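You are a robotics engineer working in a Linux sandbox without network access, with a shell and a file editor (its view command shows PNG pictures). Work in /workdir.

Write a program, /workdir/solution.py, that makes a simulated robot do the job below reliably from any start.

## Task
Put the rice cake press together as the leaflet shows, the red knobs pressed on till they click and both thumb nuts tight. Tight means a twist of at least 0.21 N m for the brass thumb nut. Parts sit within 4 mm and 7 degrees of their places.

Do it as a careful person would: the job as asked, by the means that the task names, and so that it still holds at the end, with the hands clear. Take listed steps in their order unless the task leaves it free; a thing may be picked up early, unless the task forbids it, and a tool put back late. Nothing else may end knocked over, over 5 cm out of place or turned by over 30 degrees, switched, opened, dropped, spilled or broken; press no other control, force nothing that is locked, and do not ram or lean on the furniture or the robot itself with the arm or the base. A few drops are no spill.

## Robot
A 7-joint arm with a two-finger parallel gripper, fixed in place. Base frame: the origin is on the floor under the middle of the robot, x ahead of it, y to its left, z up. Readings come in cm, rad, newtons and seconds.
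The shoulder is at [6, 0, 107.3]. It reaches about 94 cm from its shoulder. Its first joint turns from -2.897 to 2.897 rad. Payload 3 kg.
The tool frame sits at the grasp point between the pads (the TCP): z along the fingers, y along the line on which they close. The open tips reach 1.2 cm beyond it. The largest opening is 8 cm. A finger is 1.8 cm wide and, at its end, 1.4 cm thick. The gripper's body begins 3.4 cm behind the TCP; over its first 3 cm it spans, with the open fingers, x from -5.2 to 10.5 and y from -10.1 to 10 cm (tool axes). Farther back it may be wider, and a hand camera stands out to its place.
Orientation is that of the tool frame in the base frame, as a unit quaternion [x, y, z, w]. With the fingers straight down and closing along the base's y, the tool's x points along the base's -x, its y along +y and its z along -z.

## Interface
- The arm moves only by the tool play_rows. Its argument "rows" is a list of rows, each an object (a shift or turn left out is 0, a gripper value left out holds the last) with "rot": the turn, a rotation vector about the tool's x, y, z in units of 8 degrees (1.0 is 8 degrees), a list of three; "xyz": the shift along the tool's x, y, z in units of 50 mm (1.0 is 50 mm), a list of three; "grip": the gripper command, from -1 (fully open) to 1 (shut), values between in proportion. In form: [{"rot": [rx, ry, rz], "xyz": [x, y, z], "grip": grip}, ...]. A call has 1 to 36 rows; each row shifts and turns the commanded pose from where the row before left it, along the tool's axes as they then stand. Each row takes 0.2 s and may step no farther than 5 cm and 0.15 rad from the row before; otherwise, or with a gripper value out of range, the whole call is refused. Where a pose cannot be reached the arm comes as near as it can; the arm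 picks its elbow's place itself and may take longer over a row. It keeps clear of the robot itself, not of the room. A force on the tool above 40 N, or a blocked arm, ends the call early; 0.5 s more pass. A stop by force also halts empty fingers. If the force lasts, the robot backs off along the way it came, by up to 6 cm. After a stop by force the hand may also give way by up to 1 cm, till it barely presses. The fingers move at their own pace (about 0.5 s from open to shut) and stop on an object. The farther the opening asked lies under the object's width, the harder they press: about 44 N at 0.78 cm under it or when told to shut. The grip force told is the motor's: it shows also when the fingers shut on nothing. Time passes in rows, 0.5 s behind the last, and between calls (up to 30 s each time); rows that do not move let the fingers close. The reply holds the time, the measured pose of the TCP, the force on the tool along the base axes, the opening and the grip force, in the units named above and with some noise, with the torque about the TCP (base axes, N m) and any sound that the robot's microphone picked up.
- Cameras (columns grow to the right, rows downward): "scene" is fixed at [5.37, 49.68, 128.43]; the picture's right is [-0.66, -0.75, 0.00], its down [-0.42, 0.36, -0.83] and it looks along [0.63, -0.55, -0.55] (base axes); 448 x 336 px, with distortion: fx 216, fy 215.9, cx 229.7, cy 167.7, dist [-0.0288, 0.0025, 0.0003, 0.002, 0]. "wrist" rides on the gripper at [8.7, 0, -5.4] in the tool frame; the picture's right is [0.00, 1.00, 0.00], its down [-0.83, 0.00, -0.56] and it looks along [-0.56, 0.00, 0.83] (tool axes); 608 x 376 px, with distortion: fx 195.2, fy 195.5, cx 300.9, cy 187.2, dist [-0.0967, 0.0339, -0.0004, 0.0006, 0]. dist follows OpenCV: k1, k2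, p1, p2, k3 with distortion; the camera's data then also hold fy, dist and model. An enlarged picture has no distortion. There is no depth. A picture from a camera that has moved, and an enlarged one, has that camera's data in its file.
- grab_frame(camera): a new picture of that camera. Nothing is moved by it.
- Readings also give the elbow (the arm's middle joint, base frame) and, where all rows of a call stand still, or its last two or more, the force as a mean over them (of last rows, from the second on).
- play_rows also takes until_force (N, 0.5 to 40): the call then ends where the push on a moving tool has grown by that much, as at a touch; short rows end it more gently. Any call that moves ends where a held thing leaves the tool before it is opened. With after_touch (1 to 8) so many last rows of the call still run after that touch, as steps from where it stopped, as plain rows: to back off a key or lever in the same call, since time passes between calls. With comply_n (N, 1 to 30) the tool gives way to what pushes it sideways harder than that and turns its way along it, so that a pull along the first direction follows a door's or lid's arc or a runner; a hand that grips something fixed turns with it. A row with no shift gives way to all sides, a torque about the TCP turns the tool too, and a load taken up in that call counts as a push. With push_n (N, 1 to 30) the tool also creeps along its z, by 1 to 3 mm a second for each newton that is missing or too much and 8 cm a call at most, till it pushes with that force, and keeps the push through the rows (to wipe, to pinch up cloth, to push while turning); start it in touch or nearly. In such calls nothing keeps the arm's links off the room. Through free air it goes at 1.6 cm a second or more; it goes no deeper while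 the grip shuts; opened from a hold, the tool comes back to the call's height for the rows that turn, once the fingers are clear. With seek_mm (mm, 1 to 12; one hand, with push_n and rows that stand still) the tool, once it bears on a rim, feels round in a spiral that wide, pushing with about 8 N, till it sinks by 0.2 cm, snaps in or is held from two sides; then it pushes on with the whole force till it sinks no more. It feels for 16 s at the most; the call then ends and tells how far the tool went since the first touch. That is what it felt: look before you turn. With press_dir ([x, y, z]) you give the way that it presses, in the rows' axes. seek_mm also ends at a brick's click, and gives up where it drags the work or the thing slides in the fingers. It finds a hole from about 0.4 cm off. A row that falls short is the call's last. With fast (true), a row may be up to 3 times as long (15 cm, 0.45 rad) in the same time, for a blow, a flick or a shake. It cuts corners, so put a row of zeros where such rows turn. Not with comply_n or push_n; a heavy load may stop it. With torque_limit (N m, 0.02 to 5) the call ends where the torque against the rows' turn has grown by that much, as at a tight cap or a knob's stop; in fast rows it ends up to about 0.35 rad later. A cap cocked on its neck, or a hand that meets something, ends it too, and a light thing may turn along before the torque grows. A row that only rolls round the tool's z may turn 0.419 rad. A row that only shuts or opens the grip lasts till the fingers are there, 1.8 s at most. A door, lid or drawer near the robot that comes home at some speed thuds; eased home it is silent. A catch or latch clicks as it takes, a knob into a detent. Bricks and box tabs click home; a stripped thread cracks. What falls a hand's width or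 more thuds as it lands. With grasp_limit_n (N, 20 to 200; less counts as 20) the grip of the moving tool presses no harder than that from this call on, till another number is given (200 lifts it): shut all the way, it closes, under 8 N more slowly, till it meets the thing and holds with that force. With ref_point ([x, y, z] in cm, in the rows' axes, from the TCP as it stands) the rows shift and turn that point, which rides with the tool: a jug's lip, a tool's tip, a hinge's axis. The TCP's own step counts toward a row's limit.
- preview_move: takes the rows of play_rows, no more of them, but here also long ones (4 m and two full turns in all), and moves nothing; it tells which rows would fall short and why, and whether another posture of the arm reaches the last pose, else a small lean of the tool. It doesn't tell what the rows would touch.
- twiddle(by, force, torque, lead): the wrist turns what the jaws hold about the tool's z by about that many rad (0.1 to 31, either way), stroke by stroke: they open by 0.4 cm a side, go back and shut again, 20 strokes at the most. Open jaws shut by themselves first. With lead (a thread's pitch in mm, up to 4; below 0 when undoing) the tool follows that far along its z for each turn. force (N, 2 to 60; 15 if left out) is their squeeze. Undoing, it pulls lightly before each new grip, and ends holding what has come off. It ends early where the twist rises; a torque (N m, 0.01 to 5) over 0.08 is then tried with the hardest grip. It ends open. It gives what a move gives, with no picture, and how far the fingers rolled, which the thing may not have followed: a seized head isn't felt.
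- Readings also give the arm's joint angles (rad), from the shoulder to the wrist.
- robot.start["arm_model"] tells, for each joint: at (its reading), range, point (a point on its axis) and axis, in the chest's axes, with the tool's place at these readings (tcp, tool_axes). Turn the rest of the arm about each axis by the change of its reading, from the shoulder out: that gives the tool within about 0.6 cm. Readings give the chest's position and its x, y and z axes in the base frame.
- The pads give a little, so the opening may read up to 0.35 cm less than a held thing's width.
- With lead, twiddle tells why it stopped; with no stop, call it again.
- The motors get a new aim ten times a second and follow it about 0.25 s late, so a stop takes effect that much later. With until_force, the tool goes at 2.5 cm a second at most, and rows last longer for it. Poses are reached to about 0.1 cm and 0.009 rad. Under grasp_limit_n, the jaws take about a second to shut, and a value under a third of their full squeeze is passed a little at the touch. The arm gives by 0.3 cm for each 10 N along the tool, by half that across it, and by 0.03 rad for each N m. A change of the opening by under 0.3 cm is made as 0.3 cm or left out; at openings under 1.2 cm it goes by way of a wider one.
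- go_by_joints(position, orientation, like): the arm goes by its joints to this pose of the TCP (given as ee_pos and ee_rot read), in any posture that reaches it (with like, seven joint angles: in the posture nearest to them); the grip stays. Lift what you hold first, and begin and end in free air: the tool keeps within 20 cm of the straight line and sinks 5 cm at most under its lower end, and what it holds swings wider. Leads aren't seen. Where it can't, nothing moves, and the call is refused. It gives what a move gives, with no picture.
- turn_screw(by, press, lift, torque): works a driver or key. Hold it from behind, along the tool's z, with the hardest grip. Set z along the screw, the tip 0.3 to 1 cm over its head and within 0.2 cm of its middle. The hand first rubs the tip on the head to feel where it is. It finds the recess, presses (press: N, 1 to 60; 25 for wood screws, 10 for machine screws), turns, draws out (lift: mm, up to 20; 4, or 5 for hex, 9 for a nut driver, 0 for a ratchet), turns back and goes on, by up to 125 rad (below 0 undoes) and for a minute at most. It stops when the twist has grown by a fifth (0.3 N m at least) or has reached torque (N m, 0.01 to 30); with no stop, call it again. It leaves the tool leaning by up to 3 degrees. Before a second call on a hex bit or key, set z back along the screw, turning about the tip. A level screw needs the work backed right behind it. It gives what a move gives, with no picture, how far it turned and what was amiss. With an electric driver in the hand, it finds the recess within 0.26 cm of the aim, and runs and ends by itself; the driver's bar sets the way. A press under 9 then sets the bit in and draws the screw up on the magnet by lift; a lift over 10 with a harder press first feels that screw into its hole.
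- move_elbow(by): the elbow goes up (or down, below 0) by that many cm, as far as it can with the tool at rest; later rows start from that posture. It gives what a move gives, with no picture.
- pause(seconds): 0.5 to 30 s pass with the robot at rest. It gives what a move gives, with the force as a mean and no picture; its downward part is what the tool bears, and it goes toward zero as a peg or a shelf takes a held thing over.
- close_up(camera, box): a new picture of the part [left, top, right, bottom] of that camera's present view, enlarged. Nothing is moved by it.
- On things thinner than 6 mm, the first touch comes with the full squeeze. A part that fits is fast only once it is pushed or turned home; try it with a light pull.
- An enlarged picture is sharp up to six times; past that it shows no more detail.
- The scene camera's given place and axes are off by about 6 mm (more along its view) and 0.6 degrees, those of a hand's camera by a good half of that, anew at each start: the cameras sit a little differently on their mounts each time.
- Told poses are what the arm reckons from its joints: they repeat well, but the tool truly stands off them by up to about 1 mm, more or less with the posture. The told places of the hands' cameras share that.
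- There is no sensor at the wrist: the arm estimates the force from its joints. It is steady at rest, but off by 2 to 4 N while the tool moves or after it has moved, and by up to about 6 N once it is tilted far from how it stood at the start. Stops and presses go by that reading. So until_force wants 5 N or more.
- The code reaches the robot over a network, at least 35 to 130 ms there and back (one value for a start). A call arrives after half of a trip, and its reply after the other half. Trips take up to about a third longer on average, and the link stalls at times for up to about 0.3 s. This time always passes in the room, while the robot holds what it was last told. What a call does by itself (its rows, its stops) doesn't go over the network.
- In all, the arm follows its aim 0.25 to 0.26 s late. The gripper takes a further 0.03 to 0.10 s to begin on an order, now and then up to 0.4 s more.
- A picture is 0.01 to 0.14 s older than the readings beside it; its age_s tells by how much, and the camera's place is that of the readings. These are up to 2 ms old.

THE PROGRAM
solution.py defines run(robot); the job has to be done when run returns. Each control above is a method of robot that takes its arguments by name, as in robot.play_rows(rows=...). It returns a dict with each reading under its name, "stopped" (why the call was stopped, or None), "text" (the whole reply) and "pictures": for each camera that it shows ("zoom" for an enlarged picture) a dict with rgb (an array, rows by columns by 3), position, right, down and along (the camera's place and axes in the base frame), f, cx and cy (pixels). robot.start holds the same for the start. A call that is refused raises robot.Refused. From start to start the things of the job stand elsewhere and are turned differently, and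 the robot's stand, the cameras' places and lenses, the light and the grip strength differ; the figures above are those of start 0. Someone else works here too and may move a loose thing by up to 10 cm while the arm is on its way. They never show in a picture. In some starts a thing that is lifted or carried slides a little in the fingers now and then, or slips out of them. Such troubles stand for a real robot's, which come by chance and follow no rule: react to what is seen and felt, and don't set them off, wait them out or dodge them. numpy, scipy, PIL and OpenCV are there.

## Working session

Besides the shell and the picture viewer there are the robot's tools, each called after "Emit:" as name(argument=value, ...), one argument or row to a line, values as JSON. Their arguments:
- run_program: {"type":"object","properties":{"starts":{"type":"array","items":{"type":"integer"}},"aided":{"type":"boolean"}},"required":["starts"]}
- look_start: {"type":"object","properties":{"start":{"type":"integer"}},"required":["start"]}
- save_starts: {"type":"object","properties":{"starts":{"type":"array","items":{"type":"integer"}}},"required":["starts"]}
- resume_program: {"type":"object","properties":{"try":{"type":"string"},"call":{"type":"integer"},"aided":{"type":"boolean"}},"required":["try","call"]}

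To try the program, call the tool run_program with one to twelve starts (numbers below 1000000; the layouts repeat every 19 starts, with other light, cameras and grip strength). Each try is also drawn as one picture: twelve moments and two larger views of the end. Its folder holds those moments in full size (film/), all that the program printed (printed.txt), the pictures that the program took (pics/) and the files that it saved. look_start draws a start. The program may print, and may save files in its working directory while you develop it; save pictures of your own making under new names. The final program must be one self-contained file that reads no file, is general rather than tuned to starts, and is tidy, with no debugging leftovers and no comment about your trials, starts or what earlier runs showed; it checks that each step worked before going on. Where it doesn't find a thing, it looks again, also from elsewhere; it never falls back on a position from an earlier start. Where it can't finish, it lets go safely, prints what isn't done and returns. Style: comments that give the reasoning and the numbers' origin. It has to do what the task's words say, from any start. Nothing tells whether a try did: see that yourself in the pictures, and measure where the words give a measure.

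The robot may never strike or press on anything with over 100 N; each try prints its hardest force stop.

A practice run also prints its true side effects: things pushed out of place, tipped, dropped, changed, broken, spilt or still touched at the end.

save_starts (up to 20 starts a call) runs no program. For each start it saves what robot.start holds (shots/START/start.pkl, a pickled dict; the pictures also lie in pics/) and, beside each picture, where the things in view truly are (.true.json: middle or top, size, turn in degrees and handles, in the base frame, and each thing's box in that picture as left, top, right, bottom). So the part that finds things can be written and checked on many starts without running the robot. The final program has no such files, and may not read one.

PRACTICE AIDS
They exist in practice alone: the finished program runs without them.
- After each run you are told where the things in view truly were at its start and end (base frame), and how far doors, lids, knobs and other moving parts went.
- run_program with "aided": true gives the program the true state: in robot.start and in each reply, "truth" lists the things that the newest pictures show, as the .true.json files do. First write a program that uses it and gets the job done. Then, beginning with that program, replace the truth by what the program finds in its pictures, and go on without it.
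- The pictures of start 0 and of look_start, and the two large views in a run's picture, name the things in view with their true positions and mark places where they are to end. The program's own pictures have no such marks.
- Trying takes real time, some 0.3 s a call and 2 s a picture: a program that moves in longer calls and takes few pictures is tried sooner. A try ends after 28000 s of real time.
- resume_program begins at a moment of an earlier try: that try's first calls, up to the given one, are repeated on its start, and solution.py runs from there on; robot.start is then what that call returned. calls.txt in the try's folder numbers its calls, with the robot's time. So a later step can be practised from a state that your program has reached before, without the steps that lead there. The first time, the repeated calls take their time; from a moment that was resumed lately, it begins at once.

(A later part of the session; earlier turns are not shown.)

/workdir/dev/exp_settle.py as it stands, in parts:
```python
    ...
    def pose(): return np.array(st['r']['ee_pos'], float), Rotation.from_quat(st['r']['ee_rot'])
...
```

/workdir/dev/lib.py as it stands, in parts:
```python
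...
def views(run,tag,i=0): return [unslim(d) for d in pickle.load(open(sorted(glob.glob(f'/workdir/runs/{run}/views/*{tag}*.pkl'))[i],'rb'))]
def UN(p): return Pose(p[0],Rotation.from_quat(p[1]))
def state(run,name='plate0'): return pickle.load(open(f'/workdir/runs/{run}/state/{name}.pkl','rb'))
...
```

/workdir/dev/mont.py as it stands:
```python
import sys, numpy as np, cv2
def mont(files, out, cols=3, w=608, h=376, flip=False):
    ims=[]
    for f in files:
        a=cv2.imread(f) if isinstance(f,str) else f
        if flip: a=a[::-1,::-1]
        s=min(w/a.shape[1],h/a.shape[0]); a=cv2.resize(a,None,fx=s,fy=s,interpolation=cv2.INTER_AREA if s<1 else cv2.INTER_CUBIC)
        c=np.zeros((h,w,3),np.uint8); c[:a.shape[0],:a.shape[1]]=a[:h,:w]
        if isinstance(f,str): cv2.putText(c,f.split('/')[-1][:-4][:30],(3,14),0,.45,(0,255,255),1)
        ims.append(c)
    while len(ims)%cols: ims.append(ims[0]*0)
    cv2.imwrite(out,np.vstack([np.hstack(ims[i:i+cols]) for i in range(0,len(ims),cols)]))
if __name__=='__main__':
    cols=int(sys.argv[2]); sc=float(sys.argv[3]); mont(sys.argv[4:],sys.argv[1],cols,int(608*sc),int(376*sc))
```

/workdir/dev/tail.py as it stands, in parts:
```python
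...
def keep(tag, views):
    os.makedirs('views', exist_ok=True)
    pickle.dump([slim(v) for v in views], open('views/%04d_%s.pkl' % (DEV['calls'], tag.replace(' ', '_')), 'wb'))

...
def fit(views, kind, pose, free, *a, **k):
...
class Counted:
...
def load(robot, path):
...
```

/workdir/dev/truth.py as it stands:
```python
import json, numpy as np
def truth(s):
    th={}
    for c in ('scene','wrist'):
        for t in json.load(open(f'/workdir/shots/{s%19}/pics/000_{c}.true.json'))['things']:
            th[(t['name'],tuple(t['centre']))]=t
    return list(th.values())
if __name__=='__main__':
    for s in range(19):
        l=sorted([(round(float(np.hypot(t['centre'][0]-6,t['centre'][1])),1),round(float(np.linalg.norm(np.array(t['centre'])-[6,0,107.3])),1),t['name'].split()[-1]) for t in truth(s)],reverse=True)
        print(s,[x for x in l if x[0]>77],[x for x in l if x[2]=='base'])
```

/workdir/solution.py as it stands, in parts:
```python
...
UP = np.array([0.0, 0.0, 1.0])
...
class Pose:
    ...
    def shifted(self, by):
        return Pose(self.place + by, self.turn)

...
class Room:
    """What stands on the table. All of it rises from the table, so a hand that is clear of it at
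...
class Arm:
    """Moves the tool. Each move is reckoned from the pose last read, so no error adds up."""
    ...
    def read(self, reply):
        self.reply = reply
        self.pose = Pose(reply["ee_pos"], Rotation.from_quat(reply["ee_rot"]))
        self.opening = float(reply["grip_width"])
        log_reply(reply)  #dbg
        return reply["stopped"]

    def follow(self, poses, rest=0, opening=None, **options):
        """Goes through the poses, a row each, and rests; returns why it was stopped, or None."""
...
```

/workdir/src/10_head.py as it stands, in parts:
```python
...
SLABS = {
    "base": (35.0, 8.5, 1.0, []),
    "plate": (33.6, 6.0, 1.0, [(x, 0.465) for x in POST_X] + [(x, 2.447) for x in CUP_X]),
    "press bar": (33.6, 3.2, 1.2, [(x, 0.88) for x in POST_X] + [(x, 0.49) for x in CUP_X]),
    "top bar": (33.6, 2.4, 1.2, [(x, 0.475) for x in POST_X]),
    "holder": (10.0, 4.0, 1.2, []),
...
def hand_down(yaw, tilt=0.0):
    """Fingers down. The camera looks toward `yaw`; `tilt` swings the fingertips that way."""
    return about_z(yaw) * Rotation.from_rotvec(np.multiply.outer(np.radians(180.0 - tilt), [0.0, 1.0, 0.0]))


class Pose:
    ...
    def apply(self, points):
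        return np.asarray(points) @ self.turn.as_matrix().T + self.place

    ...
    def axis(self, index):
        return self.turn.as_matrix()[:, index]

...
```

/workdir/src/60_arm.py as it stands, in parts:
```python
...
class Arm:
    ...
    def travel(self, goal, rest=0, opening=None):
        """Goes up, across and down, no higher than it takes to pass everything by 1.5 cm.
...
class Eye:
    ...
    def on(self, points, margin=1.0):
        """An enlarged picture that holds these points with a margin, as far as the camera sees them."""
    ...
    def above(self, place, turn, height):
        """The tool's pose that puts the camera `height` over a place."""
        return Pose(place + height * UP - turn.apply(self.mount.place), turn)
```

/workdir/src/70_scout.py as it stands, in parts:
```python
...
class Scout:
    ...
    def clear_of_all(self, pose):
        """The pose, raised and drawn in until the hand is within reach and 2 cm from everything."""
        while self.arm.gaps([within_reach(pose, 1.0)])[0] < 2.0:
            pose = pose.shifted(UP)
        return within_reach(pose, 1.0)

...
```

```bash
cd /workdir && cat src/70_scout.py src/80_job.py
```

```text
# ---------------------------------------------------------------- keeping track of the table

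X, Y = np.eye(3)[:2]


class Scout:
    """Finds the parts, and finds them again when they have been moved."""

    def __init__(self, robot, arm, eye, room):
        self.robot, self.arm, self.eye, self.room = robot, arm, eye, room
        self.base = None
        self.bench = None                   # where the plate lay at first, with y away from the robot

    def find_plate(self):
        """Looks for the green plate in the first pictures, then in a sweep round the robot."""
        def views():
            yield self.eye.view(self.robot.start["pictures"]["wrist"])
            scene = self.robot.start["pictures"]["scene"]
            yield View(scene, told_pose(scene), wood_colour(scene["rgb"]))
            for around in (20, -30, 70, -80, 120):
                self.arm.travel(Pose(at_height(SHOULDER + 50 * heading(around), 108), hand_down(around, -5)), rest=2)
                yield self.eye.whole()

        for view in views():
            guesses = slab_guesses(Plan([view], SHOULDER, TABLE + 1, 95, 0.3), "plate")
            if guesses:
                place = guesses[0].place
                return standing(place, wrap(guesses[0].yaw, azimuth(place) - 180, 180))
        raise Trouble("the green plate is nowhere to be seen")

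    def overview(self, shift=0.0):
        """Pictures of the whole bench from 42 cm up, over the leaflet's top, overlapping by half."""
        turn = hand_down(self.bench.yaw + 180, -24)
        places = [self.bench.apply([x + shift, 5.0 - shift, 0.0]) for x in (-50, -28, -6, 16, 38)]
        if flat_distance(places[-1], self.arm.pose.place) < flat_distance(places[0], self.arm.pose.place):
            places.reverse()
        views = []
        for place in places:
            self.arm.travel(within_reach(self.eye.above(place, turn, 42.0), 2.0), rest=2)
            views.append(self.eye.part([114, 8, 494, 243]))     # all above the fingers, 44 degrees each way
        keep("overview", views)  #dbg
        return views

    def map_table(self, views, rough=False):
        """Notes the table, the base, the bars and the leaflet; `rough` leaves out the check by their edges."""
        room = self.room
        plan = Plan(views, self.bench.place, TABLE + 1.1, 70, 0.25 if rough else 0.15)
        room.table = find_table(plan, self.bench.place)
        room.things = []
        for kind in ("base", "plate") if rough else ("base", "plate", "press bar", "top bar"):
            guesses = [guess for guess in slab_guesses(plan, kind) if depth_in(room.table, guess.place) > 0]
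            pose = guesses[0] if rough and guesses else best_fit(views, kind, guesses)
            if pose is not None:
                room.things.append(Thing(kind, standing(pose.place, wrap(pose.yaw, self.bench.yaw - 90, 180))))
            elif kind in ("base", "plate"):
                raise Trouble(f"the {kind} is nowhere to be seen")
        self.base = room.things[0]
        plan = Plan(views, self.bench.place, TABLE, 75, 0.25)
        room.leaflets = find_leaflets(plan, self.base.pose, room.table)
        room.clutter = find_clutter(plan)
        log("leaflets", [(self.base.pose.inv().apply(p.place), round(p.yaw - self.base.pose.yaw), round(w)) for p, w in room.leaflets])  #dbg

    def calibrate(self, more_views):
        """The camera sits some millimetres off its told place; the parts have less than one of play."""
        plate = self.room.loose("plate")[0]
        views = []
        # Turning the hand all round shows the camera's shift; two heights and tilts tell its lean
        # from that, and both ends of the plate its turn about the fingers.
        for x, twisted, tilt, height in ((13, 165, -10, 20), (-13, 120, -25, 30), (13, 70, 0, 24),
                                         (-13, 20, 5, 20), (13, -30, -25, 30), (-13, -75, -10, 24)):
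            place = plate.pose.apply([x, 0.0, 1.0])
            self.arm.travel(self.clear_of_all(self.eye.above(place, hand_down(azimuth(place) + twisted, tilt), height)),
                            rest=2)
            views.append(self.eye.part([152, 0, 456, 188]))
        keep("cal", views)  #dbg
        mount, pose, support = calibrate(views, self.eye.mount, plate.pose)
        log("mount", (self.eye.TOLD.inv() * mount).place * 10, (self.eye.TOLD.inv() * mount).turn.as_rotvec() * 1e3, support)  #dbg
        if support < 0.6:
            raise Trouble("the pictures of the plate do not agree")
        self.eye.mount, plate.pose = mount, pose
        for view in more_views:
            view.camera = view.tool * mount

    def explore(self):
        self.bench = self.find_plate()
        views = self.overview()
        self.map_table(views, rough=True)
        self.calibrate(views)
        self.map_table(views)
        self.notice(views, 45.0)
        log("found", [(t.kind, round(t.score, 2)) for t in self.room.things])  #dbg

    def clear_of_all(self, pose):
        """The pose, raised and drawn in until the hand is within reach and 2 cm from everything."""
        while self.arm.gaps([within_reach(pose, 1.0)])[0] < 2.0:
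            pose = pose.shifted(UP)
        return within_reach(pose, 1.0)

    def notice(self, views, half, middle=None):
        """Brings the loose round parts up to date with what these views show."""
        room = self.room
        for kind, (count, _, height) in ROUND.items():
            if sum(thing.kind == kind and thing.fitted for thing in room.things) == count:
                continue
            foot = TABLE + SLABS["holder"][2] * (kind == "tube")
            sights = [(place, score, flat_distance(place, view.place) / (view.place[2] - foot))
                      for view in views
                      for place, score in find_round(view, kind, foot, view.place if middle is None else middle, half)
                      if depth_in(room.table, place) > 0 and not room.hides(place + height * UP, view.place)]
            seen = []
            for place, _, _ in sorted(sights, key=lambda sight: sight[2]):      # the steepest view places it best
                if all(flat_distance(place, thing.pose.place) > 2.0 for thing in seen):
                    scores = [score for p, score, _ in sights if flat_distance(p, place) < 2.0]
                    seen.append(Thing(kind, standing(place), max(scores)))
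            log("seen", kind, [(self.bench.inv().apply(t.pose.place)[:2].round(), round(t.score, 2)) for t in seen])  #dbg
            self.merge(kind, [thing for thing in seen if thing.score > 0.75], views)

    def merge(self, kind, seen, views):
        """Takes in new sightings. Parts that are too many then have gone from where they were."""
        room = self.room
        unseen = [thing for thing in room.loose(kind) if thing is not self.arm.load]
        for new in seen:
            old = min(unseen, key=lambda thing: flat_distance(thing.pose.place, new.pose.place), default=None)
            if old is not None and flat_distance(old.pose.place, new.pose.place) < 2.0:
                old.pose, old.score = standing(at_height(new.pose.place, old.pose.place[2])), new.score
                unseen.remove(old)
            else:
                room.things.append(new)

        def trust(thing):
            missed = thing in unseen and any(view.shows(thing.pose.place) for view in views)
            return thing.score - missed + 9 * (thing.fitted or thing is self.arm.load)

        for thing in sorted((t for t in room.things if t.kind == kind), key=trust, reverse=True)[ROUND[kind][0]:]:
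            room.things.remove(thing)

    def locate(self, thing, grasp):
        """Looks at a loose part and its surroundings from over its grasp, and measures where it is."""
        kind, top = thing.kind, thing.pose.place + height_of(thing.kind) * UP
        if kind in SLABS:                   # a bar has to lie along the picture's long side
            pose = self.eye.above(top, hand_down(wrap(thing.pose.yaw + 90, azimuth(top) - 90, 180), -20), 28.0)
        else:
            tilt = np.degrees(np.arcsin(grasp.axis(2) @ heading(grasp.yaw)))
            pose = Pose(top + 18.0 * UP, hand_down(grasp.yaw, np.clip(tilt, -22, 0)))
        self.arm.travel(self.clear_of_all(pose), rest=2, opening=8.0)
        view = self.eye.on(thing.points(), 11.0)
        keep("locate " + kind, [view])  #dbg
        self.notice([view], 16.0, top)
        if kind in SLABS:
            guesses = slab_guesses(Plan([view], top, TABLE + 1.1, 30, 0.12), kind)
            pose = best_fit([view], kind, [guess for guess in guesses if depth_in(self.room.table, guess.place) > 0])
            if pose is None:
                raise Trouble(f"the {kind} is not where it was")
            thing.pose = pose
        if thing not in self.room.things:
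            raise Trouble(f"the {kind} is not where it was")
        pose, support = fit([view], kind, thing.pose, (0, 1, 5) if kind in SLABS else (0, 1), shifts_in(X, Y, 0.6, 0.05))
        log("located", kind, pose.place, round(pose.yaw, 2), round(support, 2))  #dbg
        if support < 0.45:
            self.room.things.remove(thing)
            raise Trouble(f"the {kind} is not where it was")
        thing.pose = pose

    def measure(self, feature, pose, turn, aside=np.zeros(3)):
        """Looks down on a feature of the press; returns where it is."""
        height = {"cup": 1.0, "pin": 7.4}.get(feature) or height_of(feature)
        top = pose.place + height * UP
        self.arm.travel(self.clear_of_all(self.eye.above(top + aside, turn, 12.0)), rest=2)
        view = self.eye.on(top, 3.2 if feature in ("cup", "ring") else 1.5)
        found, support = fit([view], feature, pose, (0, 1), shifts_in(X, Y, 0.7, 0.04))
        log("measured", feature, found.place, (found.place - pose.place)[:2], round(support, 2), "from", (view.place - top).round(1))  #dbg
        if support < 0.45:
            raise Trouble(f"a {feature} of the press is not where it was")
        return found

    def measure_posts(self, turn):
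        """Places the base by the tips of its posts. The look goes past the side of a bar in the hand."""
        base = self.base
        ends = sorted(POST_X, key=lambda x: flat_distance(base.pose.apply([x, 0, 0]), self.arm.pose.place))
        tips = {x: self.measure("post", base.pose * Pose([x, 0, 0]), turn, -8.0 * base.pose.axis(1)).place for x in ends}
        left, right = (tips[x] for x in POST_X)
        log("posts apart", round(flat_distance(left, right), 3))  #dbg
        if abs(flat_distance(left, right) - 2 * POST_X[1]) > 0.15:
            raise Trouble("the posts' places do not agree")
        self.move_press(standing((left + right) / 2, bearing(right - left)))

    def move_press(self, pose):
        """Notes a new pose of the base and of all that is fitted to it."""
        change = pose * self.base.pose.inv()
        for thing in self.room.things:
            if thing.fitted:
                thing.pose = change * thing.pose


# ---------------------------------------------------------------- the job

TILTS = (0, -8, -15, -22, -30, 8, 15)       # of the hand, in the order of liking
FAR_TILTS = (-38, -45, -52)                 # for parts at the end of the arm's reach
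TARGETS = {"ring": ("cup", 1.0), "tamper": ("ring", 1.0), "tube": ("post", 0.0), "knob": ("pin", 1.0),
           "nut": ("post", 0.0)}            # what a round part goes onto, and the height of its foot


def hold_for(kind, tilt, short=0.0):
    """The pose of a part in the tool frame when it is taken at this tilt, the TCP `short` of its axis."""
    # The tips reach 1.2 cm beyond the TCP and 0.9 cm to each side of it.
    height = GRIPS[kind][1] + 1.2 * np.cos(np.radians(tilt)) + 0.9 * abs(np.sin(np.radians(tilt)))
    return Pose([-short * np.sign(tilt), 0.0, height], hand_down(0.0, tilt)).inv()


def gape(kind):
    """How far the fingers open for a part. Bars lie close together; a tamper's disc is wider anyway."""
    return GRIPS[kind][0] + (0.8 if kind in SLABS else 1.2)


class Job:
    def __init__(self, robot):
        self.robot = robot
        self.room = Room()
        self.arm = Arm(robot, self.room)
        self.eye = Eye(robot, self.arm)
        self.scout = Scout(robot, self.arm, self.eye, self.room)

    # ------------------------------------------------------------ choosing how to hold a part

    def best_pose(self, kind, pose, hold, without=()):
        """The tool's pose with the most room for a part so held at `pose`, and a mark that is
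        below 0 if it is too tight. A round part may face any way, a bar two."""
        yaws = pose.yaw + np.arange(0.0, 360.0, 180.0 if kind in SLABS else 6.0)
        tools = [standing(pose.place, yaw) * hold.inv() for yaw in yaws]
        tools = [tool for tool in tools if TWIST[0] < twist(tool) < TWIST[1] and ARM_SPAN[0] < span(tool) < ARM_SPAN[1]]
        if not tools:
            return None, -9.0
        hand = self.room.gaps(tools, HAND, without)
        fingers = self.room.gaps(tools, finger_boxes(gape(kind)), without, arm=False)
        spare = np.array([ARM_SPAN[1] - span(tool) for tool in tools])
        marks = np.minimum(np.minimum(hand - 0.45, 3 * (fingers - 0.15)), 1.5)
        # Among equals: an arm that is not quite stretched, and little turning of the wrist.
        liking = 0.2 * np.minimum(spare, 2.0) - np.array([abs(twist(tool) - twist(self.arm.pose)) for tool in tools]) / 1500
        best = int(np.argmax(marks + liking))
        return tools[best], float(marks[best])

    def plan(self, thing, seat):
        """The grasp for a part, and whether it can go to its seat so held; if not, it is set down nearer."""
        kind = thing.kind
        plans = []
        for tilt in (0,) if kind in SLABS or kind == "nut" else TILTS:
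            hold = hold_for(kind, tilt)
            grasp, mark = self.best_pose(kind, thing.pose, hold, [thing])
            if mark > 0 and kind not in SLABS:
                mark = min(mark, self.best_pose(kind, self.lowest(kind, seat), hold, [thing])[1])
            if mark > 0:
                plans.append((mark - abs(tilt) / 40, grasp))
            if mark > 1.0:
                break
        if plans:
            return max(plans, key=lambda plan: plan[0])[1], True
        for tilt in () if kind in SLABS else TILTS + FAR_TILTS:
            for short in (0.0, 0.5) if tilt <= -30 else (0.0,):
                grasp, mark = self.best_pose(kind, thing.pose, hold_for(kind, tilt, short), [thing])
                if mark > 0:
                    plans.append((min(mark, 0.8) + 0.5 * min(ARM_SPAN[1] - span(grasp), 1.5) - abs(tilt) / 60 - short / 3, grasp))
        return max(plans, key=lambda plan: plan[0])[1] if plans else None, False

    @staticmethod
    def lowest(kind, seat):
        """A tube is let go a little over its seat, since the post would meet the palm."""
        return seat.shifted(1.6 * UP) if kind == "tube" else seat

    def seat(self, kind, x):
        return self.scout.base.pose * Pose([x, 0.0, STEPS[kind][2]])

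    # ------------------------------------------------------------ taking a part

    def take(self, kind, seat):
        """Picks up a part of this kind so that it can go to `seat`."""
        for _ in range(6):
            things = sorted(self.room.loose(kind), key=lambda thing: flat_distance(thing.pose.place, SHOULDER))
            if not things:
                raise Trouble(f"no {kind} is to be seen")
            for thing in things:
                grasp, direct = self.plan(thing, seat)
                if grasp is not None:
                    break
            else:
                raise Trouble(f"the hand cannot get at any {kind}")
            before = thing.pose
            self.scout.locate(thing, grasp)
            grasp, direct = self.plan(thing, seat)
            log("plan", kind, None if grasp is None else (round(twist(grasp)), round(tilt_of(grasp)), round(span(grasp), 1)), direct)  #dbg
            if grasp is None:
                continue
            self.pick(thing, grasp)
            if direct:
                return
            self.set_aside()
        raise Trouble(f"no {kind} could be brought within reach")

    def pick(self, thing, grasp):
        arm, kind = self.arm, thing.kind
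        if kind in ROUND:
            thing.pose = standing(thing.pose.place, grasp.yaw)
        # With the tips just over the part, a last look tells whether it is still there.
        over = min(height_of(kind), 5.0 if kind == "tamper" else 99.0) - GRIPS[kind][1] + 0.5
        arm.travel(grasp.shifted((over + 2.5 * (kind == "tamper")) * UP), rest=2, opening=gape(kind))
        pose, support = fit([self.look_between()], kind, thing.pose, (0, 1), shifts_in(X, Y, 0.5, 0.05))
        log("last look", (pose.place - thing.pose.place) @ about_z(grasp.yaw).as_matrix(), round(support, 2))  #dbg
        if support < 0.3 or flat_distance(pose.place, thing.pose.place) > 0.25:
            raise Trouble(f"the {kind} has moved")
        arm.settle(Pose(at_height(grasp.place, arm.pose.place[2]), grasp.turn), within=0.06)
        if arm.lower(grasp.place[2], 0.3, 8.0) > 0.25:
            raise Trouble(f"the fingers met something on the way to the {kind}")
        arm.settle(grasp, within=0.04)
        arm.grip(0.0)
        log("gripped", kind, arm.opening, arm.reply["finger_force"])  #dbg
        if not -0.5 < arm.opening - GRIPS[kind][0] < 0.3:
            raise Trouble(f"the fingers did not close on the {kind}")
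        hold = arm.pose.inv() * thing.pose
        # The pads have centred the part and turned it parallel to themselves.
        arm.load = thing
        arm.hold = Pose(hold.place * [1, 0, 1], Rotation.from_rotvec(hold.turn.as_rotvec() * [0, 1, 0]))
        self.check_hold()
        arm.rise(6.0 if kind == "tube" else 1.5)
        arm.follow([], rest=2)  #dbg
        self.check_hold()  #dbg

    def look_between(self):
        """An enlarged picture of what is between and under the fingers."""
        return self.eye.part([140, 60, 464, 345] if self.arm.opening > 4 else [190, 60, 414, 345])

    def check_hold(self):
        """Sees how the part sits in the fingers, in which it may have slid."""
        arm, kind = self.arm, self.arm.load.kind
        view = self.look_between()
        expected = view.tool * arm.hold
        pose, support = fit([view], kind, expected, (0, 1, 2, 4), shifts_in(expected.axis(0), expected.axis(2), 0.8, 0.05))
        change = expected.inv() * pose
        log("hold", kind, change.place, change.turn.as_rotvec(degrees=True), round(support, 2))  #dbg

    def set_aside(self):
        """Stands the part in the hand on a free spot of the table, well within reach."""
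        arm, room, thing = self.arm, self.room, self.arm.load
        others = cKDTree(room.points([thing])[:, :2])
        spots = [self.scout.bench.apply([x, y, 0.0]) for x in range(-45, 46, 3) for y in range(-18, 22, 3)]
        spots = [spot for spot in spots if 42 < flat_distance(spot, SHOULDER) < 70 and depth_in(room.table, spot) > 7
                 and others.query(spot[:2])[0] > 5.5 and room.leaflet_gap(spot) > 8]
        spots.sort(key=lambda spot: flat_distance(spot, arm.pose.place) - 3 * min(others.query(spot[:2])[0], 10.0))
        for spot in spots[:40]:
            tool, mark = self.best_pose(thing.kind, standing(spot), arm.hold, [thing])
            if mark > 0.3 and self.best_pose(thing.kind, standing(spot), hold_for(thing.kind, 0), [thing])[1] > 1.0:
                break
        else:
            raise Trouble("there is no free spot on the table")
        arm.travel(tool.shifted(1.0 * UP))
        left = arm.lower(tool.place[2] - 0.1)
        log("aside", spot, round(left, 2))  #dbg
        thing.pose = standing(at_height((arm.pose * arm.hold).place, TABLE))
        self.let_go()

    def let_go(self):
        arm, kind = self.arm, self.arm.load.kind
        arm.load = None
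        arm.grip(gape(kind))
        arm.rise(max(height_of(kind) - GRIPS[kind][1] + 0.8, 2.0), 0.6)

    # ------------------------------------------------------------ fitting a part

    def aim(self, kind, x):
        """Measures the seat of the part in the hand; returns the tool's pose with the part home."""
        arm, scout = self.arm, self.scout
        seat = self.seat(kind, x)
        tool, mark = self.best_pose(kind, self.lowest(kind, seat), arm.hold, [arm.load])
        if tool is None:
            raise Trouble(f"the seat of the {kind} is out of reach")
        if kind in SLABS:
            scout.measure_posts(tool.turn)
            seat = self.seat(kind, x)
            yaw = wrap(seat.yaw, tool.yaw - 90, 180)
        else:
            feature, foot = TARGETS[kind]
            found = scout.measure(feature, scout.base.pose * Pose([x, 0.0, foot]), tool.turn)
            seat, yaw = standing(at_height(found.place, seat.place[2])), tool.yaw
        self.check_hold()
        log("aim", kind, round(twist(tool)), round(tilt_of(tool)), round(mark, 2))  #dbg
        return standing(seat.place, yaw) * arm.hold.inv()

    def thread(self, kind, goal, level):
        """Gets the part in the hand onto what it meets `level` over its seat."""
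        arm = self.arm
        probes = arm.hold.apply([[x, 0.0, 0.0] for x in (POST_X if kind in SLABS else (0.0,))])
        arm.settle(goal.shifted((level + (0.35 if kind in SLABS else 0.2)) * UP), probes, 0.05 if kind in SLABS else 0.025)
        inside = goal.place[2] + level - 0.45
        left = arm.lower(inside, 0.07)
        log("thread", kind, "left", round(left, 2), "moved", (arm.pose.place - goal.place)[:2] @ about_z(goal.yaw).as_matrix()[:2, :2], arm.reply["force"], arm.reply["moment"], arm.reply["stopped"])  #dbg
        if left > 0.2:
            down = arm.pose.turn.inv().apply(-UP).tolist()
            arm.follow([], rest=5, push_n=8.0, seek_mm=3.0, press_dir=down)
            log("seek", arm.reply["text"].replace("\n", " | "))  #dbg
            left = arm.pose.place[2] - inside
            log("sought", kind, "left", round(left, 2), "moved", (arm.pose.place - goal.place)[:2] @ about_z(goal.yaw).as_matrix()[:2, :2])  #dbg
        if left > 0.25:
            raise Trouble(f"the {kind} did not go on")

    def put(self, kind, x):
        arm, thing = self.arm, self.arm.load
        _, meets, home = STEPS[kind]
        goal = self.aim(kind, x)
        arm.travel(goal.shifted((meets[0] - home + 1.0) * UP))
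        for meet in meets:
            if meet != meets[0]:
                arm.lower(goal.place[2] + meet - home + 0.5, 0.4, 10.0)
            self.thread(kind, goal, meet - home)
        if kind == "knob":
            self.press(goal)
        elif kind == "nut":
            self.screw(goal)
        else:
            # It goes down as far as the hand has room, and slides what is left.
            stops = [goal.shifted(z * UP) for z in np.arange(0.0, 3.0, 0.2)]
            stop = stops[int(np.argmax(self.room.gaps(stops, HAND, [thing]) > 0.35))]
            left = arm.lower(stop.place[2] + 0.4, 0.4, 10.0)
            left = arm.lower(stop.place[2], 0.1)
            log("home", kind, round(stop.place[2] - goal.place[2], 2), round(left, 2), arm.reply["force"])  #dbg
            if left > 0.3:
                raise Trouble(f"the {kind} sticks on its way down")
        thing.pose, thing.fitted = goal * arm.hold, True
        self.let_go()
        arm.follow([], rest=2)  #dbg
        v = self.look_between()  #dbg
        p, s = fit([v], kind, thing.pose, (0, 1, 2), shifts_in(thing.pose.axis(0), UP, 0.8, 0.05))  #dbg
        log("after", kind, (thing.pose.inv() * p).place, round(s, 2))  #dbg

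    def press(self, goal):
        arm = self.arm
        down = arm.pose.turn.inv().apply(-UP).tolist()
        for force in (10.0, 20.0, 30.0):
            arm.follow([], rest=10, push_n=force, press_dir=down)
            log("press", force, round(arm.pose.place[2] - goal.place[2], 2), arm.reply["text"].replace("\n", " | "))  #dbg
        arm.rise(0.6, 0.2)

    def screw(self, goal):
        arm = self.arm
        for _ in range(8):
            arm.read(self.robot.twiddle(by=31.0, force=15.0, torque=0.3, lead=1.25))
            log("twiddle", round(arm.pose.place[2] - goal.place[2], 2), arm.reply["text"].replace("\n", " | "))  #dbg
            if arm.reply["stopped"]:
                break

    def step(self, kind, x):
        self.take(kind, self.seat(kind, x))
        self.put(kind, x)
```

```bash
cd /workdir && cat dev/tail.py dev/build.py dev/lg.sh dev/lib.py; ls runs/013_start13 runs/013_start13/fits; tail -5 runs/013_start13/log.txt
```

```text
# ================================================================ development only
import pickle, time, os, sys, traceback, json
np.set_printoptions(suppress=True, linewidth=250, precision=2)
DEV = dict(calls=0, t=0.0, n=0, f=None)

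def log(*a):
    if DEV['f'] is None: DEV['f'] = open('log.txt', 'w')
    print('%4d %5.0f' % (DEV['calls'], DEV['t']), *a, file=DEV['f'], flush=True)

def log_reply(r):
    DEV['t'] = r['t']
    extra = {k: v for k, v in r.items() if k not in ('stopped', 'text', 't', 'ee_pos', 'ee_rot', 'force', 'moment', 'grip_width', 'finger_force', 'joint angles', 'elbow', "joints allow a turn about the tool's z of", 'chest position', 'chest axes', 'pictures', 'arm_model', 'truth', 'mean force')}
    if r['stopped'] or extra: log('   !', r['stopped'], r['ee_pos'], r['force'], r['grip_width'], extra)

def tilt_of(p): return float(np.degrees(np.arcsin(p.axis(2) @ heading(p.yaw))))

def slim(v):
    w = View.__new__(View); w.__dict__.update(v.__dict__); w.image = np.clip(v.image * 80, 0, 255).astype(np.uint8); return w.__dict__ | dict(camera=(v.camera.place, v.camera.turn.as_quat()), tool=(v.tool.place, v.tool.turn.as_quat()))

def keep(tag, views):
    os.makedirs('views', exist_ok=True)
    pickle.dump([slim(v) for v in views], open('views/%04d_%s.pkl' % (DEV['calls'], tag.replace(' ', '_')), 'wb'))

_fit = fit
def fit(views, kind, pose, free, *a, **k):
    out = _fit(views, kind, pose, free, *a, **k)
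    if len(a) < 2:
        os.makedirs('fits', exist_ok=True); v = views[0]
        im = (v.image * np.array([160, 120, 76]) * .85).clip(0, 255).astype(np.uint8)[..., ::-1].copy()
        for p in Trace(v, kind, out[0]).pixels: cv2.circle(im, (int(round(p[0])), int(round(p[1]))), 1, (255, 0, 255), -1)
        name = 'fits/%04d_%s_%s' % (DEV['calls'], sys._getframe(1).f_code.co_name, kind.replace(' ', ''))
        cv2.imwrite(name + '.jpg', im)
        pickle.dump((slim(v), kind, (pose.place, pose.turn.as_quat()), (out[0].place, out[0].turn.as_quat()), out[1]), open(name + '.pkl', 'wb'))
    return out

class Counted:
    def __init__(s, r): s.r = r; s.start = r.start
    def __getattr__(s, name):
        f = getattr(s.r, name)
        def g(**k):
            DEV['calls'] += 1
            return f(**k)
        return g

def P(p): return None if p is None else (p.place, p.turn.as_quat())
def UN(p): return None if p is None else Pose(p[0], Rotation.from_quat(p[1]))
def save(job, name):
    r = job.room; os.makedirs('state', exist_ok=True)
    pickle.dump(dict(calls=DEV['calls'], things=[{**t.__dict__, 'pose': P(t.pose)} for t in r.things], leaflets=[(P(p), w) for p, w in r.leaflets], clutter=r.clutter, table=r.table,
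                     mount=P(job.eye.mount), wood=job.eye.wood, lens=job.eye.lens, bench=P(job.scout.bench)), open('state/%s.pkl' % name, 'wb'))
    log('=====', name)

def load(robot, path):
    d = pickle.load(open(path, 'rb')); DEV['calls'] = d['calls']
    robot.start = dict(robot.start, pictures=dict(wrist=d['lens']))
    job = Job(robot); r = job.room
    for t in d['things']:
        th = Thing(t['kind'], None); th.__dict__.update(t); th.pose = UN(t['pose']); r.things.append(th)
    r.leaflets = [(UN(p), w) for p, w in d['leaflets']]; r.clutter = d['clutter']; r.table = d['table']
    job.eye.mount = UN(d['mount']); job.eye.wood = d['wood']; job.scout.bench = UN(d['bench']); job.scout.base = [t for t in r.things if t.kind == 'base'][0]
    return job

def run(robot):
    robot = Counted(robot); t0 = time.time()
    names = [(k, i, x) for k in STEPS for i, x in enumerate(STEPS[k][0])]
    try:
        if RESUME:
            job = load(robot, RESUME); first = os.path.basename(RESUME)[:-4]
            names = names[[k.replace(' ', '') + str(i) for k, i, x in names].index(first):]
        else:
            job = Job(robot); job.scout.explore()
        for k, i, x in names:
            save(job, k.replace(' ', '') + str(i))
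            if UNTIL == k.replace(' ', '') + str(i): break
            job.step(k, x)
    except Exception as e:
        log(traceback.format_exc()); print('FAILED', repr(e))
    log('real', round(time.time() - t0), 'cpu', round(time.process_time()))
import glob, sys, re
args = dict(a.split('=') for a in sys.argv[1:] if '=' in a)
src = ''.join(open(f).read() for f in sorted(glob.glob('/workdir/src/*.py')))
if 'final' in sys.argv:
    src = ''.join(l for l in src.splitlines(True) if not l.rstrip().endswith('#dbg'))
else:
    src += open('/workdir/dev/tail.py').read() + '\nRESUME = %r\nUNTIL = %r\n' % (args.get('resume') and '/workdir/runs/%s/state/%s.pkl' % tuple(args['resume'].split(':')), args.get('until'))
open('/workdir/solution.py', 'w').write(src); compile(src, 'solution.py', 'exec')
#!/bin/bash
grep -v -E "travel|seen |settled" /workdir/runs/$1/log.txt | cut -c1-${2:-260}
import glob, pickle, sys, os, json, time
sys.path.insert(0,'/workdir/dev')
from truth import truth
from mont import mont
log=lambda *a: print(*a)
for f in sorted(glob.glob('/workdir/src/*.py')): exec(compile(open(f).read(),f,'exec'),globals())
np.set_printoptions(suppress=True,linewidth=200,precision=3)
S=[0,1,3,4,5,7,8,9,11,14,15,18]
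M0=Pose([8.66,0,-5.37],Rotation.from_matrix(np.array([[0,1,0],[-.827,0,-.5622],[-.5622,0,.827]]).T))
def survey(s): return pickle.load(open(f'/workdir/runs/010_start{s}/survey.pkl','rb'))
def frame(s):
    g=[t for t in truth(s) if 'green' in t['name']][0]; c=np.array(g['centre']); y=g['yaw']+90
    if heading(y)@c<0: y+=180
    return c,wrap(y)
def show(img): return (img*np.array([160,120,76])).clip(0,255).astype(np.uint8)[...,::-1].copy()
def mkview(p,r,mount,wood):
    t=told_pose(p)*M0.inv()
    if r is not None: t=Pose(r['ee_pos'],t.turn)
    return View(p,t*mount,wood,t)
def overlay(v,kind,pose,k=1):
    im=show(v.image); im=cv2.resize(im,None,fx=k,fy=k,interpolation=cv2.INTER_CUBIC); t=Trace(v,kind,pose)
    for p in t.pixels: cv2.circle(im,tuple(np.round((p+.5)*k-.5).astype(int).tolist()),1,(255,0,255),-1)
    return im
def unslim(d):
    v=View.__new__(View); v.__dict__.update(d); v.image=d['image'].astype(np.float32)/80
    v.camera=Pose(d['camera'][0],Rotation.from_quat(d['camera'][1])); v.tool=Pose(d['tool'][0],Rotation.from_quat(d['tool'][1])); return v
def views(run,tag,i=0): return [unslim(d) for d in pickle.load(open(sorted(glob.glob(f'/workdir/runs/{run}/views/*{tag}*.pkl'))[i],'rb'))]
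def UN(p): return Pose(p[0],Rotation.from_quat(p[1]))
def state(run,name='plate0'): return pickle.load(open(f'/workdir/runs/{run}/state/{name}.pkl','rb'))
def loadfit(f):
    v,kind,p0,p1,s=pickle.load(open(f,'rb')); return unslim(v),kind,UN(p0),UN(p1),s
runs/013_start13:
calls.txt
film
film.png
fits
log.txt
pics
printed.txt
solution.py
state
views

runs/013_start13/fits:
0024_locate_plate.jpg
0024_locate_plate.pkl
0026_pick_plate.jpg
0026_pick_plate.pkl
0032_check_hold_plate.jpg
0032_check_hold_plate.pkl
0035_check_hold_plate.jpg
0035_check_hold_plate.pkl
0037_measure_post.jpg
0037_measure_post.pkl
0039_measure_post.jpg
0039_measure_post.pkl
0040_check_hold_plate.jpg
0040_check_hold_plate.pkl
  File "solution.py", line 1374, in put
    raise Trouble(f"the {kind} sticks on its way down")
<run_path>.Trouble: the plate sticks on its way down

  51    90 real 90 cpu 13
```

```bash
cd /workdir && tail -25 runs/013_start13/log.txt | cut -c1-600; tail -12 runs/013_start13/calls.txt | cut -c1-400; cat runs/013_start13/printed.txt | tail; cat dev/truth.py; python3 -c "
import json,glob
f=sorted(glob.glob('shots/13/pics/*.true.json')+glob.glob('shots/13/*.true.json'));print(f)
d=json.load(open(f[0]))
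for t in (d if isinstance(d,list) else d['things']): print(t)
"
```

```text
  35    62 hold plate [-0.02  0.01 -0.05] [ 0.   -0.26 -0.  ] 0.97
  35    62 travel [44.94 28.05 96.68] 102 floor 77.5 9
  37    65 measured post [56.55 28.24 73.  ] [-0.03 -0.06] 0.85 from [-5.3 -6.  12. ]
  37    65 travel [22.41 48.45 96.68] 67 floor 96.7 10
  39    68 measured post [34.03 48.66 73.  ] [-0.   -0.04] 0.94 from [-5.3 -5.9 12. ]
  39    68 posts apart 30.4
  40    68 hold plate [-0.02  0.01 -0.07] [ 0.   -0.34 -0.  ] 0.95
  40    68 aim plate 93 0 0.24
  40    68 travel [45.31 38.43 91.63] 93 floor 91.6 8
  48    78 settled 7 0.081
  49    81 thread plate left -0.03 moved [-0.04 -0.05] [0.7, -0.2, 0.0] [-0.11, 0.18, -0.09] None
  51    90    ! stopped in row 4: the force on the tool changed by as much as was asked; the commanded pose now lies on the row's line, as far along as the tool got [45.34, 38.41, 75.74] [-0.5, -0.2, 2.0] 5.97 {'stopped in row 4': "the force on the tool changed by as much as was asked; the commanded pose now lies on the row's line, as far along as the tool got"}
  51    90 home plate 0.0 0.31 [-0.5, -0.2, 2.0]
  51    90 Traceback (most recent call last):
  File "solution.py", line 1477, in run
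    job.step(k, x)
    ~~~~~~~~^^^^^^
  File "solution.py", line 1400, in step
    self.put(kind, x)
    ~~~~~~~~^^^^^^^^^
  File "solution.py", line 1374, in put
    raise Trouble(f"the {kind} sticks on its way down")
<run_path>.Trouble: the plate sticks on its way down

  51    90 real 90 cpu 13
40 68.7 s close_up
41 70.9 s play_rows
42 71.9 s play_rows
43 72.9 s play_rows
44 73.9 s play_rows
45 74.9 s play_rows
46 75.8 s play_rows
47 76.8 s play_rows
48 77.8 s play_rows
49 80.8 s play_rows
50 88.6 s play_rows
51 90.0 s play_rows
FAILED Trouble('the plate sticks on its way down')
import json, numpy as np
def truth(s):
    th={}
    for c in ('scene','wrist'):
        for t in json.load(open(f'/workdir/shots/{s%19}/pics/000_{c}.true.json'))['things']:
            th[(t['name'],tuple(t['centre']))]=t
    return list(th.values())
if __name__=='__main__':
    for s in range(19):
        l=sorted([(round(float(np.hypot(t['centre'][0]-6,t['centre'][1])),1),round(float(np.linalg.norm(np.array(t['centre'])-[6,0,107.3])),1),t['name'].split()[-1]) for t in truth(s)],reverse=True)
        print(s,[x for x in l if x[0]>77],[x for x in l if x[2]=='base'])
['shots/13/pics/000_scene.true.json', 'shots/13/pics/000_wrist.true.json']
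{'name': 'press base', 'centre': [45.3, 38.5, 81.1], 'size': [35.0, 8.5, 16.2], 'yaw': -42.0, 'tilt': 0, 'foot_top_z': [73.0, 89.2], 'box': [136, 128, 247, 212]}
{'name': 'green mould plate', 'centre': [38.7, 29.7, 73.5], 'size': [33.6, 6.0, 1.0], 'yaw': -48.0, 'tilt': 0, 'foot_top_z': [73.0, 74.0], 'box': [168, 124, 254, 181]}
{'name': 'yellow press bar', 'centre': [33.4, 24.9, 73.6], 'size': [33.6, 3.2, 1.2], 'yaw': -45.0, 'tilt': 0, 'foot_top_z': [73.0, 74.2], 'box': [181, 116, 262, 161]}
{'name': 'wooden top bar', 'centre': [28.8, 20.9, 73.6], 'size': [33.6, 2.4, 1.2], 'yaw': -49.0, 'tilt': 0, 'foot_top_z': [73.0, 74.2], 'box': [194, 105, 270, 149]}
{'name': 'steel mould ring', 'centre': [12.3, 37.7, 74.2], 'size': [4.8, 4.7, 2.4], 'yaw': -161.0, 'tilt': 0, 'foot_top_z': [73.0, 75.4], 'box': [279, 144, 294, 159]}
{'name': 'white tamper', 'centre': [52.3, 12.7, 76.7], 'size': [4.2, 4.2, 7.4], 'yaw': 137.0, 'tilt': 0, 'foot_top_z': [73.0, 80.4], 'box': [160, 109, 172, 126]}
{'name': 'steel mould ring', 'centre': [3.1, 46.6, 74.2], 'size': [4.8, 4.7, 2.4], 'yaw': -162.0, 'tilt': 0, 'foot_top_z': [73.0, 75.4], 'box': [313, 160, 331, 176]}
{'name': 'white tamper', 'centre': [64.9, 18.2, 76.7], 'size': [4.2, 4.2, 7.4], 'yaw': 81.0, 'tilt': 0, 'foot_top_z': [73.0, 80.4], 'box': [123, 127, 141, 145]}
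{'name': 'steel mould ring', 'centre': [10.1, 54.5, 74.2], 'size': [4.8, 4.7, 2.4], 'yaw': 140.0, 'tilt': 0, 'foot_top_z': [73.0, 75.4], 'box': [305, 185, 323, 203]}
{'name': 'white tamper', 'centre': [59.0, 3.9, 76.7], 'size': [4.2, 4.2, 7.4], 'yaw': -40.0, 'tilt': 0, 'foot_top_z': [73.0, 80.4], 'box': [140, 96, 154, 114]}
{'name': 'steel mould ring', 'centre': [18.4, 49.2, 74.2], 'size': [4.8, 4.7, 2.4], 'yaw': -15.0, 'tilt': 0, 'foot_top_z': [73.0, 75.4], 'box': [275, 177, 292, 193]}
{'name': 'white tamper', 'centre': [70.6, 9.2, 76.7], 'size': [4.2, 4.2, 7.4], 'yaw': 52.0, 'tilt': 0, 'foot_top_z': [73.0, 80.4], 'box': [108, 112, 125, 130]}
{'name': 'guide tube', 'centre': [22.3, 58.6, 79.4], 'size': [1.6, 1.6, 10.5], 'yaw': -13.0, 'tilt': 0, 'foot_top_z': [74.2, 84.7], 'box': [280, 206, 298, 220]}
{'name': 'guide tube', 'centre': [28.1, 57.2, 79.4], 'size': [1.6, 1.6, 10.5], 'yaw': -13.0, 'tilt': 0, 'foot_top_z': [74.2, 84.7], 'box': [260, 207, 273, 221]}
{'name': 'red knob', 'centre': [54.3, 6.8, 73.9], 'size': [2.2, 2.2, 1.9], 'yaw': -149.0, 'tilt': 0, 'foot_top_z': [73.0, 74.9]}
{'name': 'red knob', 'centre': [56.1, 19.0, 73.9], 'size': [2.2, 2.2, 1.9], 'yaw': 107.0, 'tilt': 0, 'foot_top_z': [73.0, 74.9], 'box': [153, 133, 161, 140]}
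```

View /workdir/runs/013_start13/film.png

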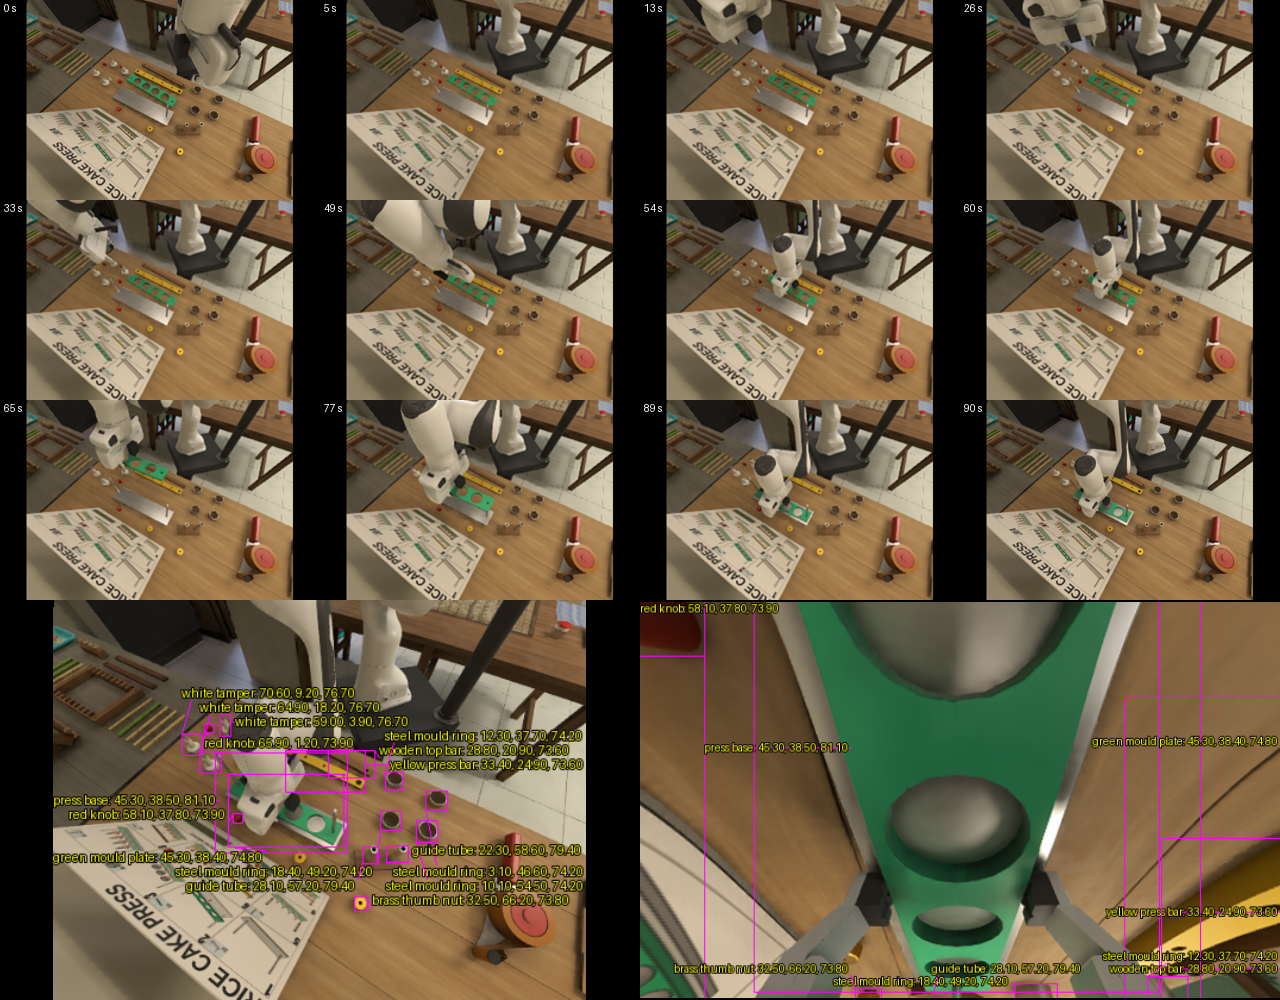

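```bash
cd /workdir && git add -A src dev >/dev/null 2>&1; git commit -qm "first dev version" 2>&1 | tail -1; cat > dev/build.py <<'E'
import glob, sys, re
args = dict(a.split('=') for a in sys.argv[1:] if '=' in a)
src = ''.join(open(f).read() for f in sorted(glob.glob('/workdir/src/*.py')))
if 'final' in sys.argv:
    src = ''.join(l for l in src.splitlines(True) if not l.rstrip().endswith('#dbg'))
else:
    src += open('/workdir/dev/tail.py').read() + '\nRESUME = %r\nUNTIL = %r\n' % (args.get('resume') and '/workdir/runs/%s/state/%s.pkl' % tuple(args['resume'].split(':')), args.get('until'))
    if 'exp' in args: src += open('/workdir/dev/%s.py' % args['exp']).read()
open('/workdir/solution.py', 'w').write(src); compile(src, 'solution.py', 'exec')
E
cat > dev/e1.py <<'E'
def run(robot):
    robot = Counted(robot)
    arm = Arm(robot, Room())
    for i in range(8):
        arm.follow([arm.pose.shifted(-0.1*UP)], rest=3)
        print(arm.pose.place, arm.reply['force'], arm.reply.get('mean force'), arm.reply['moment'], arm.reply['stopped'])
E
python3 dev/build.py exp=e1
```

```text
bash: line 67: git: command not found
```

Emit:
resume_program(
  try="013_start13",
  call=51,
)

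```text
start 13: the program ran to its end; ended at 101 s after 8 calls; force stops 0; side effects: pr plate is still touched; picture: runs/014_start13/film.png
truly, at the start (base frame, cm): press base middle [45.3, 38.5, 81.1], turned -42.0 degrees; green mould plate middle [38.7, 29.7, 73.5], turned -48.0 degrees; yellow press bar middle [33.4, 24.9, 73.6], turned -45.0 degrees; wooden top bar middle [28.8, 20.9, 73.6], turned -49.0 degrees; steel mould ring middle [12.3, 37.7, 74.2], turned -161.0 degrees; white tamper middle [52.3, 12.7, 76.7], turned 137.0 degrees; steel mould ring middle [3.1, 46.6, 74.2], turned -162.0 degrees; white tamper middle [64.9, 18.2, 76.7], turned 81.0 degrees; steel mould ring middle [10.1, 54.5, 74.2], turned 140.0 degrees; white tamper middle [59.0, 3.9, 76.7], turned -40.0 degrees; steel mould ring middle [18.4, 49.2, 74.2], turned -15.0 degrees; white tamper middle [70.6, 9.2, 76.7], turned 52.0 degrees; guide tube middle [22.3, 58.6, 79.4], turned -13.0 degrees; guide tube middle [28.1, 57.2, 79.4], turned -13.0 degrees; red knob middle [54.3, 6.8, 73.9], turned -149.0 degrees; red knob middle [56.1, 19.0, 73.9], turned 107.0 degrees
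truly, at the end (base frame, cm): press base middle [45.3, 38.5, 81.1], turned -42.0 degrees; green mould plate middle [45.4, 38.5, 74.8], turned -42.0 degrees; yellow press bar middle [33.4, 24.9, 73.6], turned -45.0 degrees; wooden top bar middle [28.8, 20.9, 73.6], turned -49.0 degrees; steel mould ring middle [12.3, 37.7, 74.2], turned -161.0 degrees; steel mould ring middle [3.1, 46.6, 74.2], turned -162.0 degrees; white tamper middle [64.9, 18.2, 76.7], turned 81.0 degrees; steel mould ring middle [10.1, 54.5, 74.2], turned 140.0 degrees; white tamper middle [59.0, 3.9, 76.7], turned -40.0 degrees; steel mould ring middle [18.4, 49.2, 74.2], turned -15.0 degrees; white tamper middle [70.6, 9.2, 76.7], turned 52.0 degrees; guide tube middle [22.3, 58.6, 79.4], turned -13.0 degrees; guide tube middle [28.1, 57.2, 79.4], turned -13.0 degrees; red knob middle [65.9, 1.2, 73.9], turned -10.0 degrees; red knob middle [58.1, 37.8, 73.9], turned -146.0 degrees; brass thumb nut middle [32.5, 66.2, 73.8], turned 156.0 degrees
[45.35 38.4  75.75] [-0.2, 0.0, 3.6] [-0.2, -0.14, 2.85] [0.03, 0.76, 0.27] None
[45.34 38.4  75.75] [0.8, -0.2, 3.8] [-0.26, -0.9, 5.62] [0.25, 0.84, 0.01] None
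[45.34 38.41 75.74] [-0.2, 0.7, 5.8] [-1.33, -1.46, 8.3] [0.08, 0.82, 0.05] None
[45.34 38.42 75.72] [-1.0, -1.6, 7.6] [-2.24, -3.18, 9.68] [0.27, 0.88, 0.2] None
[45.35 38.43 75.71] [-2.4, -2.4, 9.5] [-2.02, -2.49, 9.82] [-0.04, 0.1, -0.18] None
[45.34 38.47 75.66] [-1.6, -0.2, 9.7] [-2.78, -2.86, 12.76] [-0.55, 0.31, -0.15] None
[45.36 38.49 75.62] [-4.2, -3.8, 18.5] [-3.05, -3.33, 14.63] [0.08, -0.13, -0.31] None
[45.4  38.48 75.58] [-4.1, -4.4, 18.7] [-4.01, -3.32, 16.42] [-0.71, 0.55, -0.25] None
```

```bash
cd /workdir && cat > dev/t5.py <<'E'
from lib import *
run='013_start13'
st=state(run); mount=UN(st['mount'])
vs=views(run,'cal')+views(run,'overview')
for v in vs: v.camera=v.tool*mount
for t in st['things']:
    if t['kind'] in SLABS:
        p=UN(t['pose'])
        q,s=fit(vs,t['kind'],p,(0,1,2,5),reaches=(0.3,0.2,0.1,0.06))
        print(t['kind'],p.place,q.place,s)
E
cd dev && python3 t5.py; cp -r /workdir/src /workdir/src_bak1; ls /workdir/start0 /workdir/start0/pics; python3 -c "
import json
d=json.load(open('/workdir/shots/0/pics/000_scene.true.json')); print([k for k in d]); print({k:v for k,v in d.items() if k!='things'})"
```

```text
base [45.306 38.501 73.   ] [45.298 38.501 73.077] 0.9279179473268068
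plate [38.63  29.721 73.   ] [38.63  29.693 72.994] 1.0
press bar [33.361 24.925 73.   ] [33.33  24.878 73.012] 0.9574514310652207
top bar [28.804 20.845 73.   ] [28.794 20.834 73.005] 0.6278872353137059
/workdir/start0:
pics

/workdir/start0/pics:
000_scene.json
000_scene.png
000_wrist.json
000_wrist.png
['time_s', 'things']
{'time_s': 0.0}
```

```bash
cd /workdir && cat > dev/e1.py <<'E'
def run(robot):
    robot = Counted(robot)
    job = load(robot, '/workdir/runs/013_start13/state/plate0.pkl')
    arm, eye, base = job.arm, job.eye, job.scout.base.pose
    p = base.apply([-15.2, 0, 1])
    arm.travel(job.scout.clear_of_all(eye.above(p - 16*base.axis(1), hand_down(base.yaw+90, 15), 9.0)), rest=2)
    v = eye.on(p, 4.0)
    keep('base', [v])
    cv2.imwrite('b.png', (v.image*np.array([160,120,76])).clip(0,255).astype(np.uint8)[...,::-1])
E
python3 dev/build.py exp=e1
```

```text
(no output)
```

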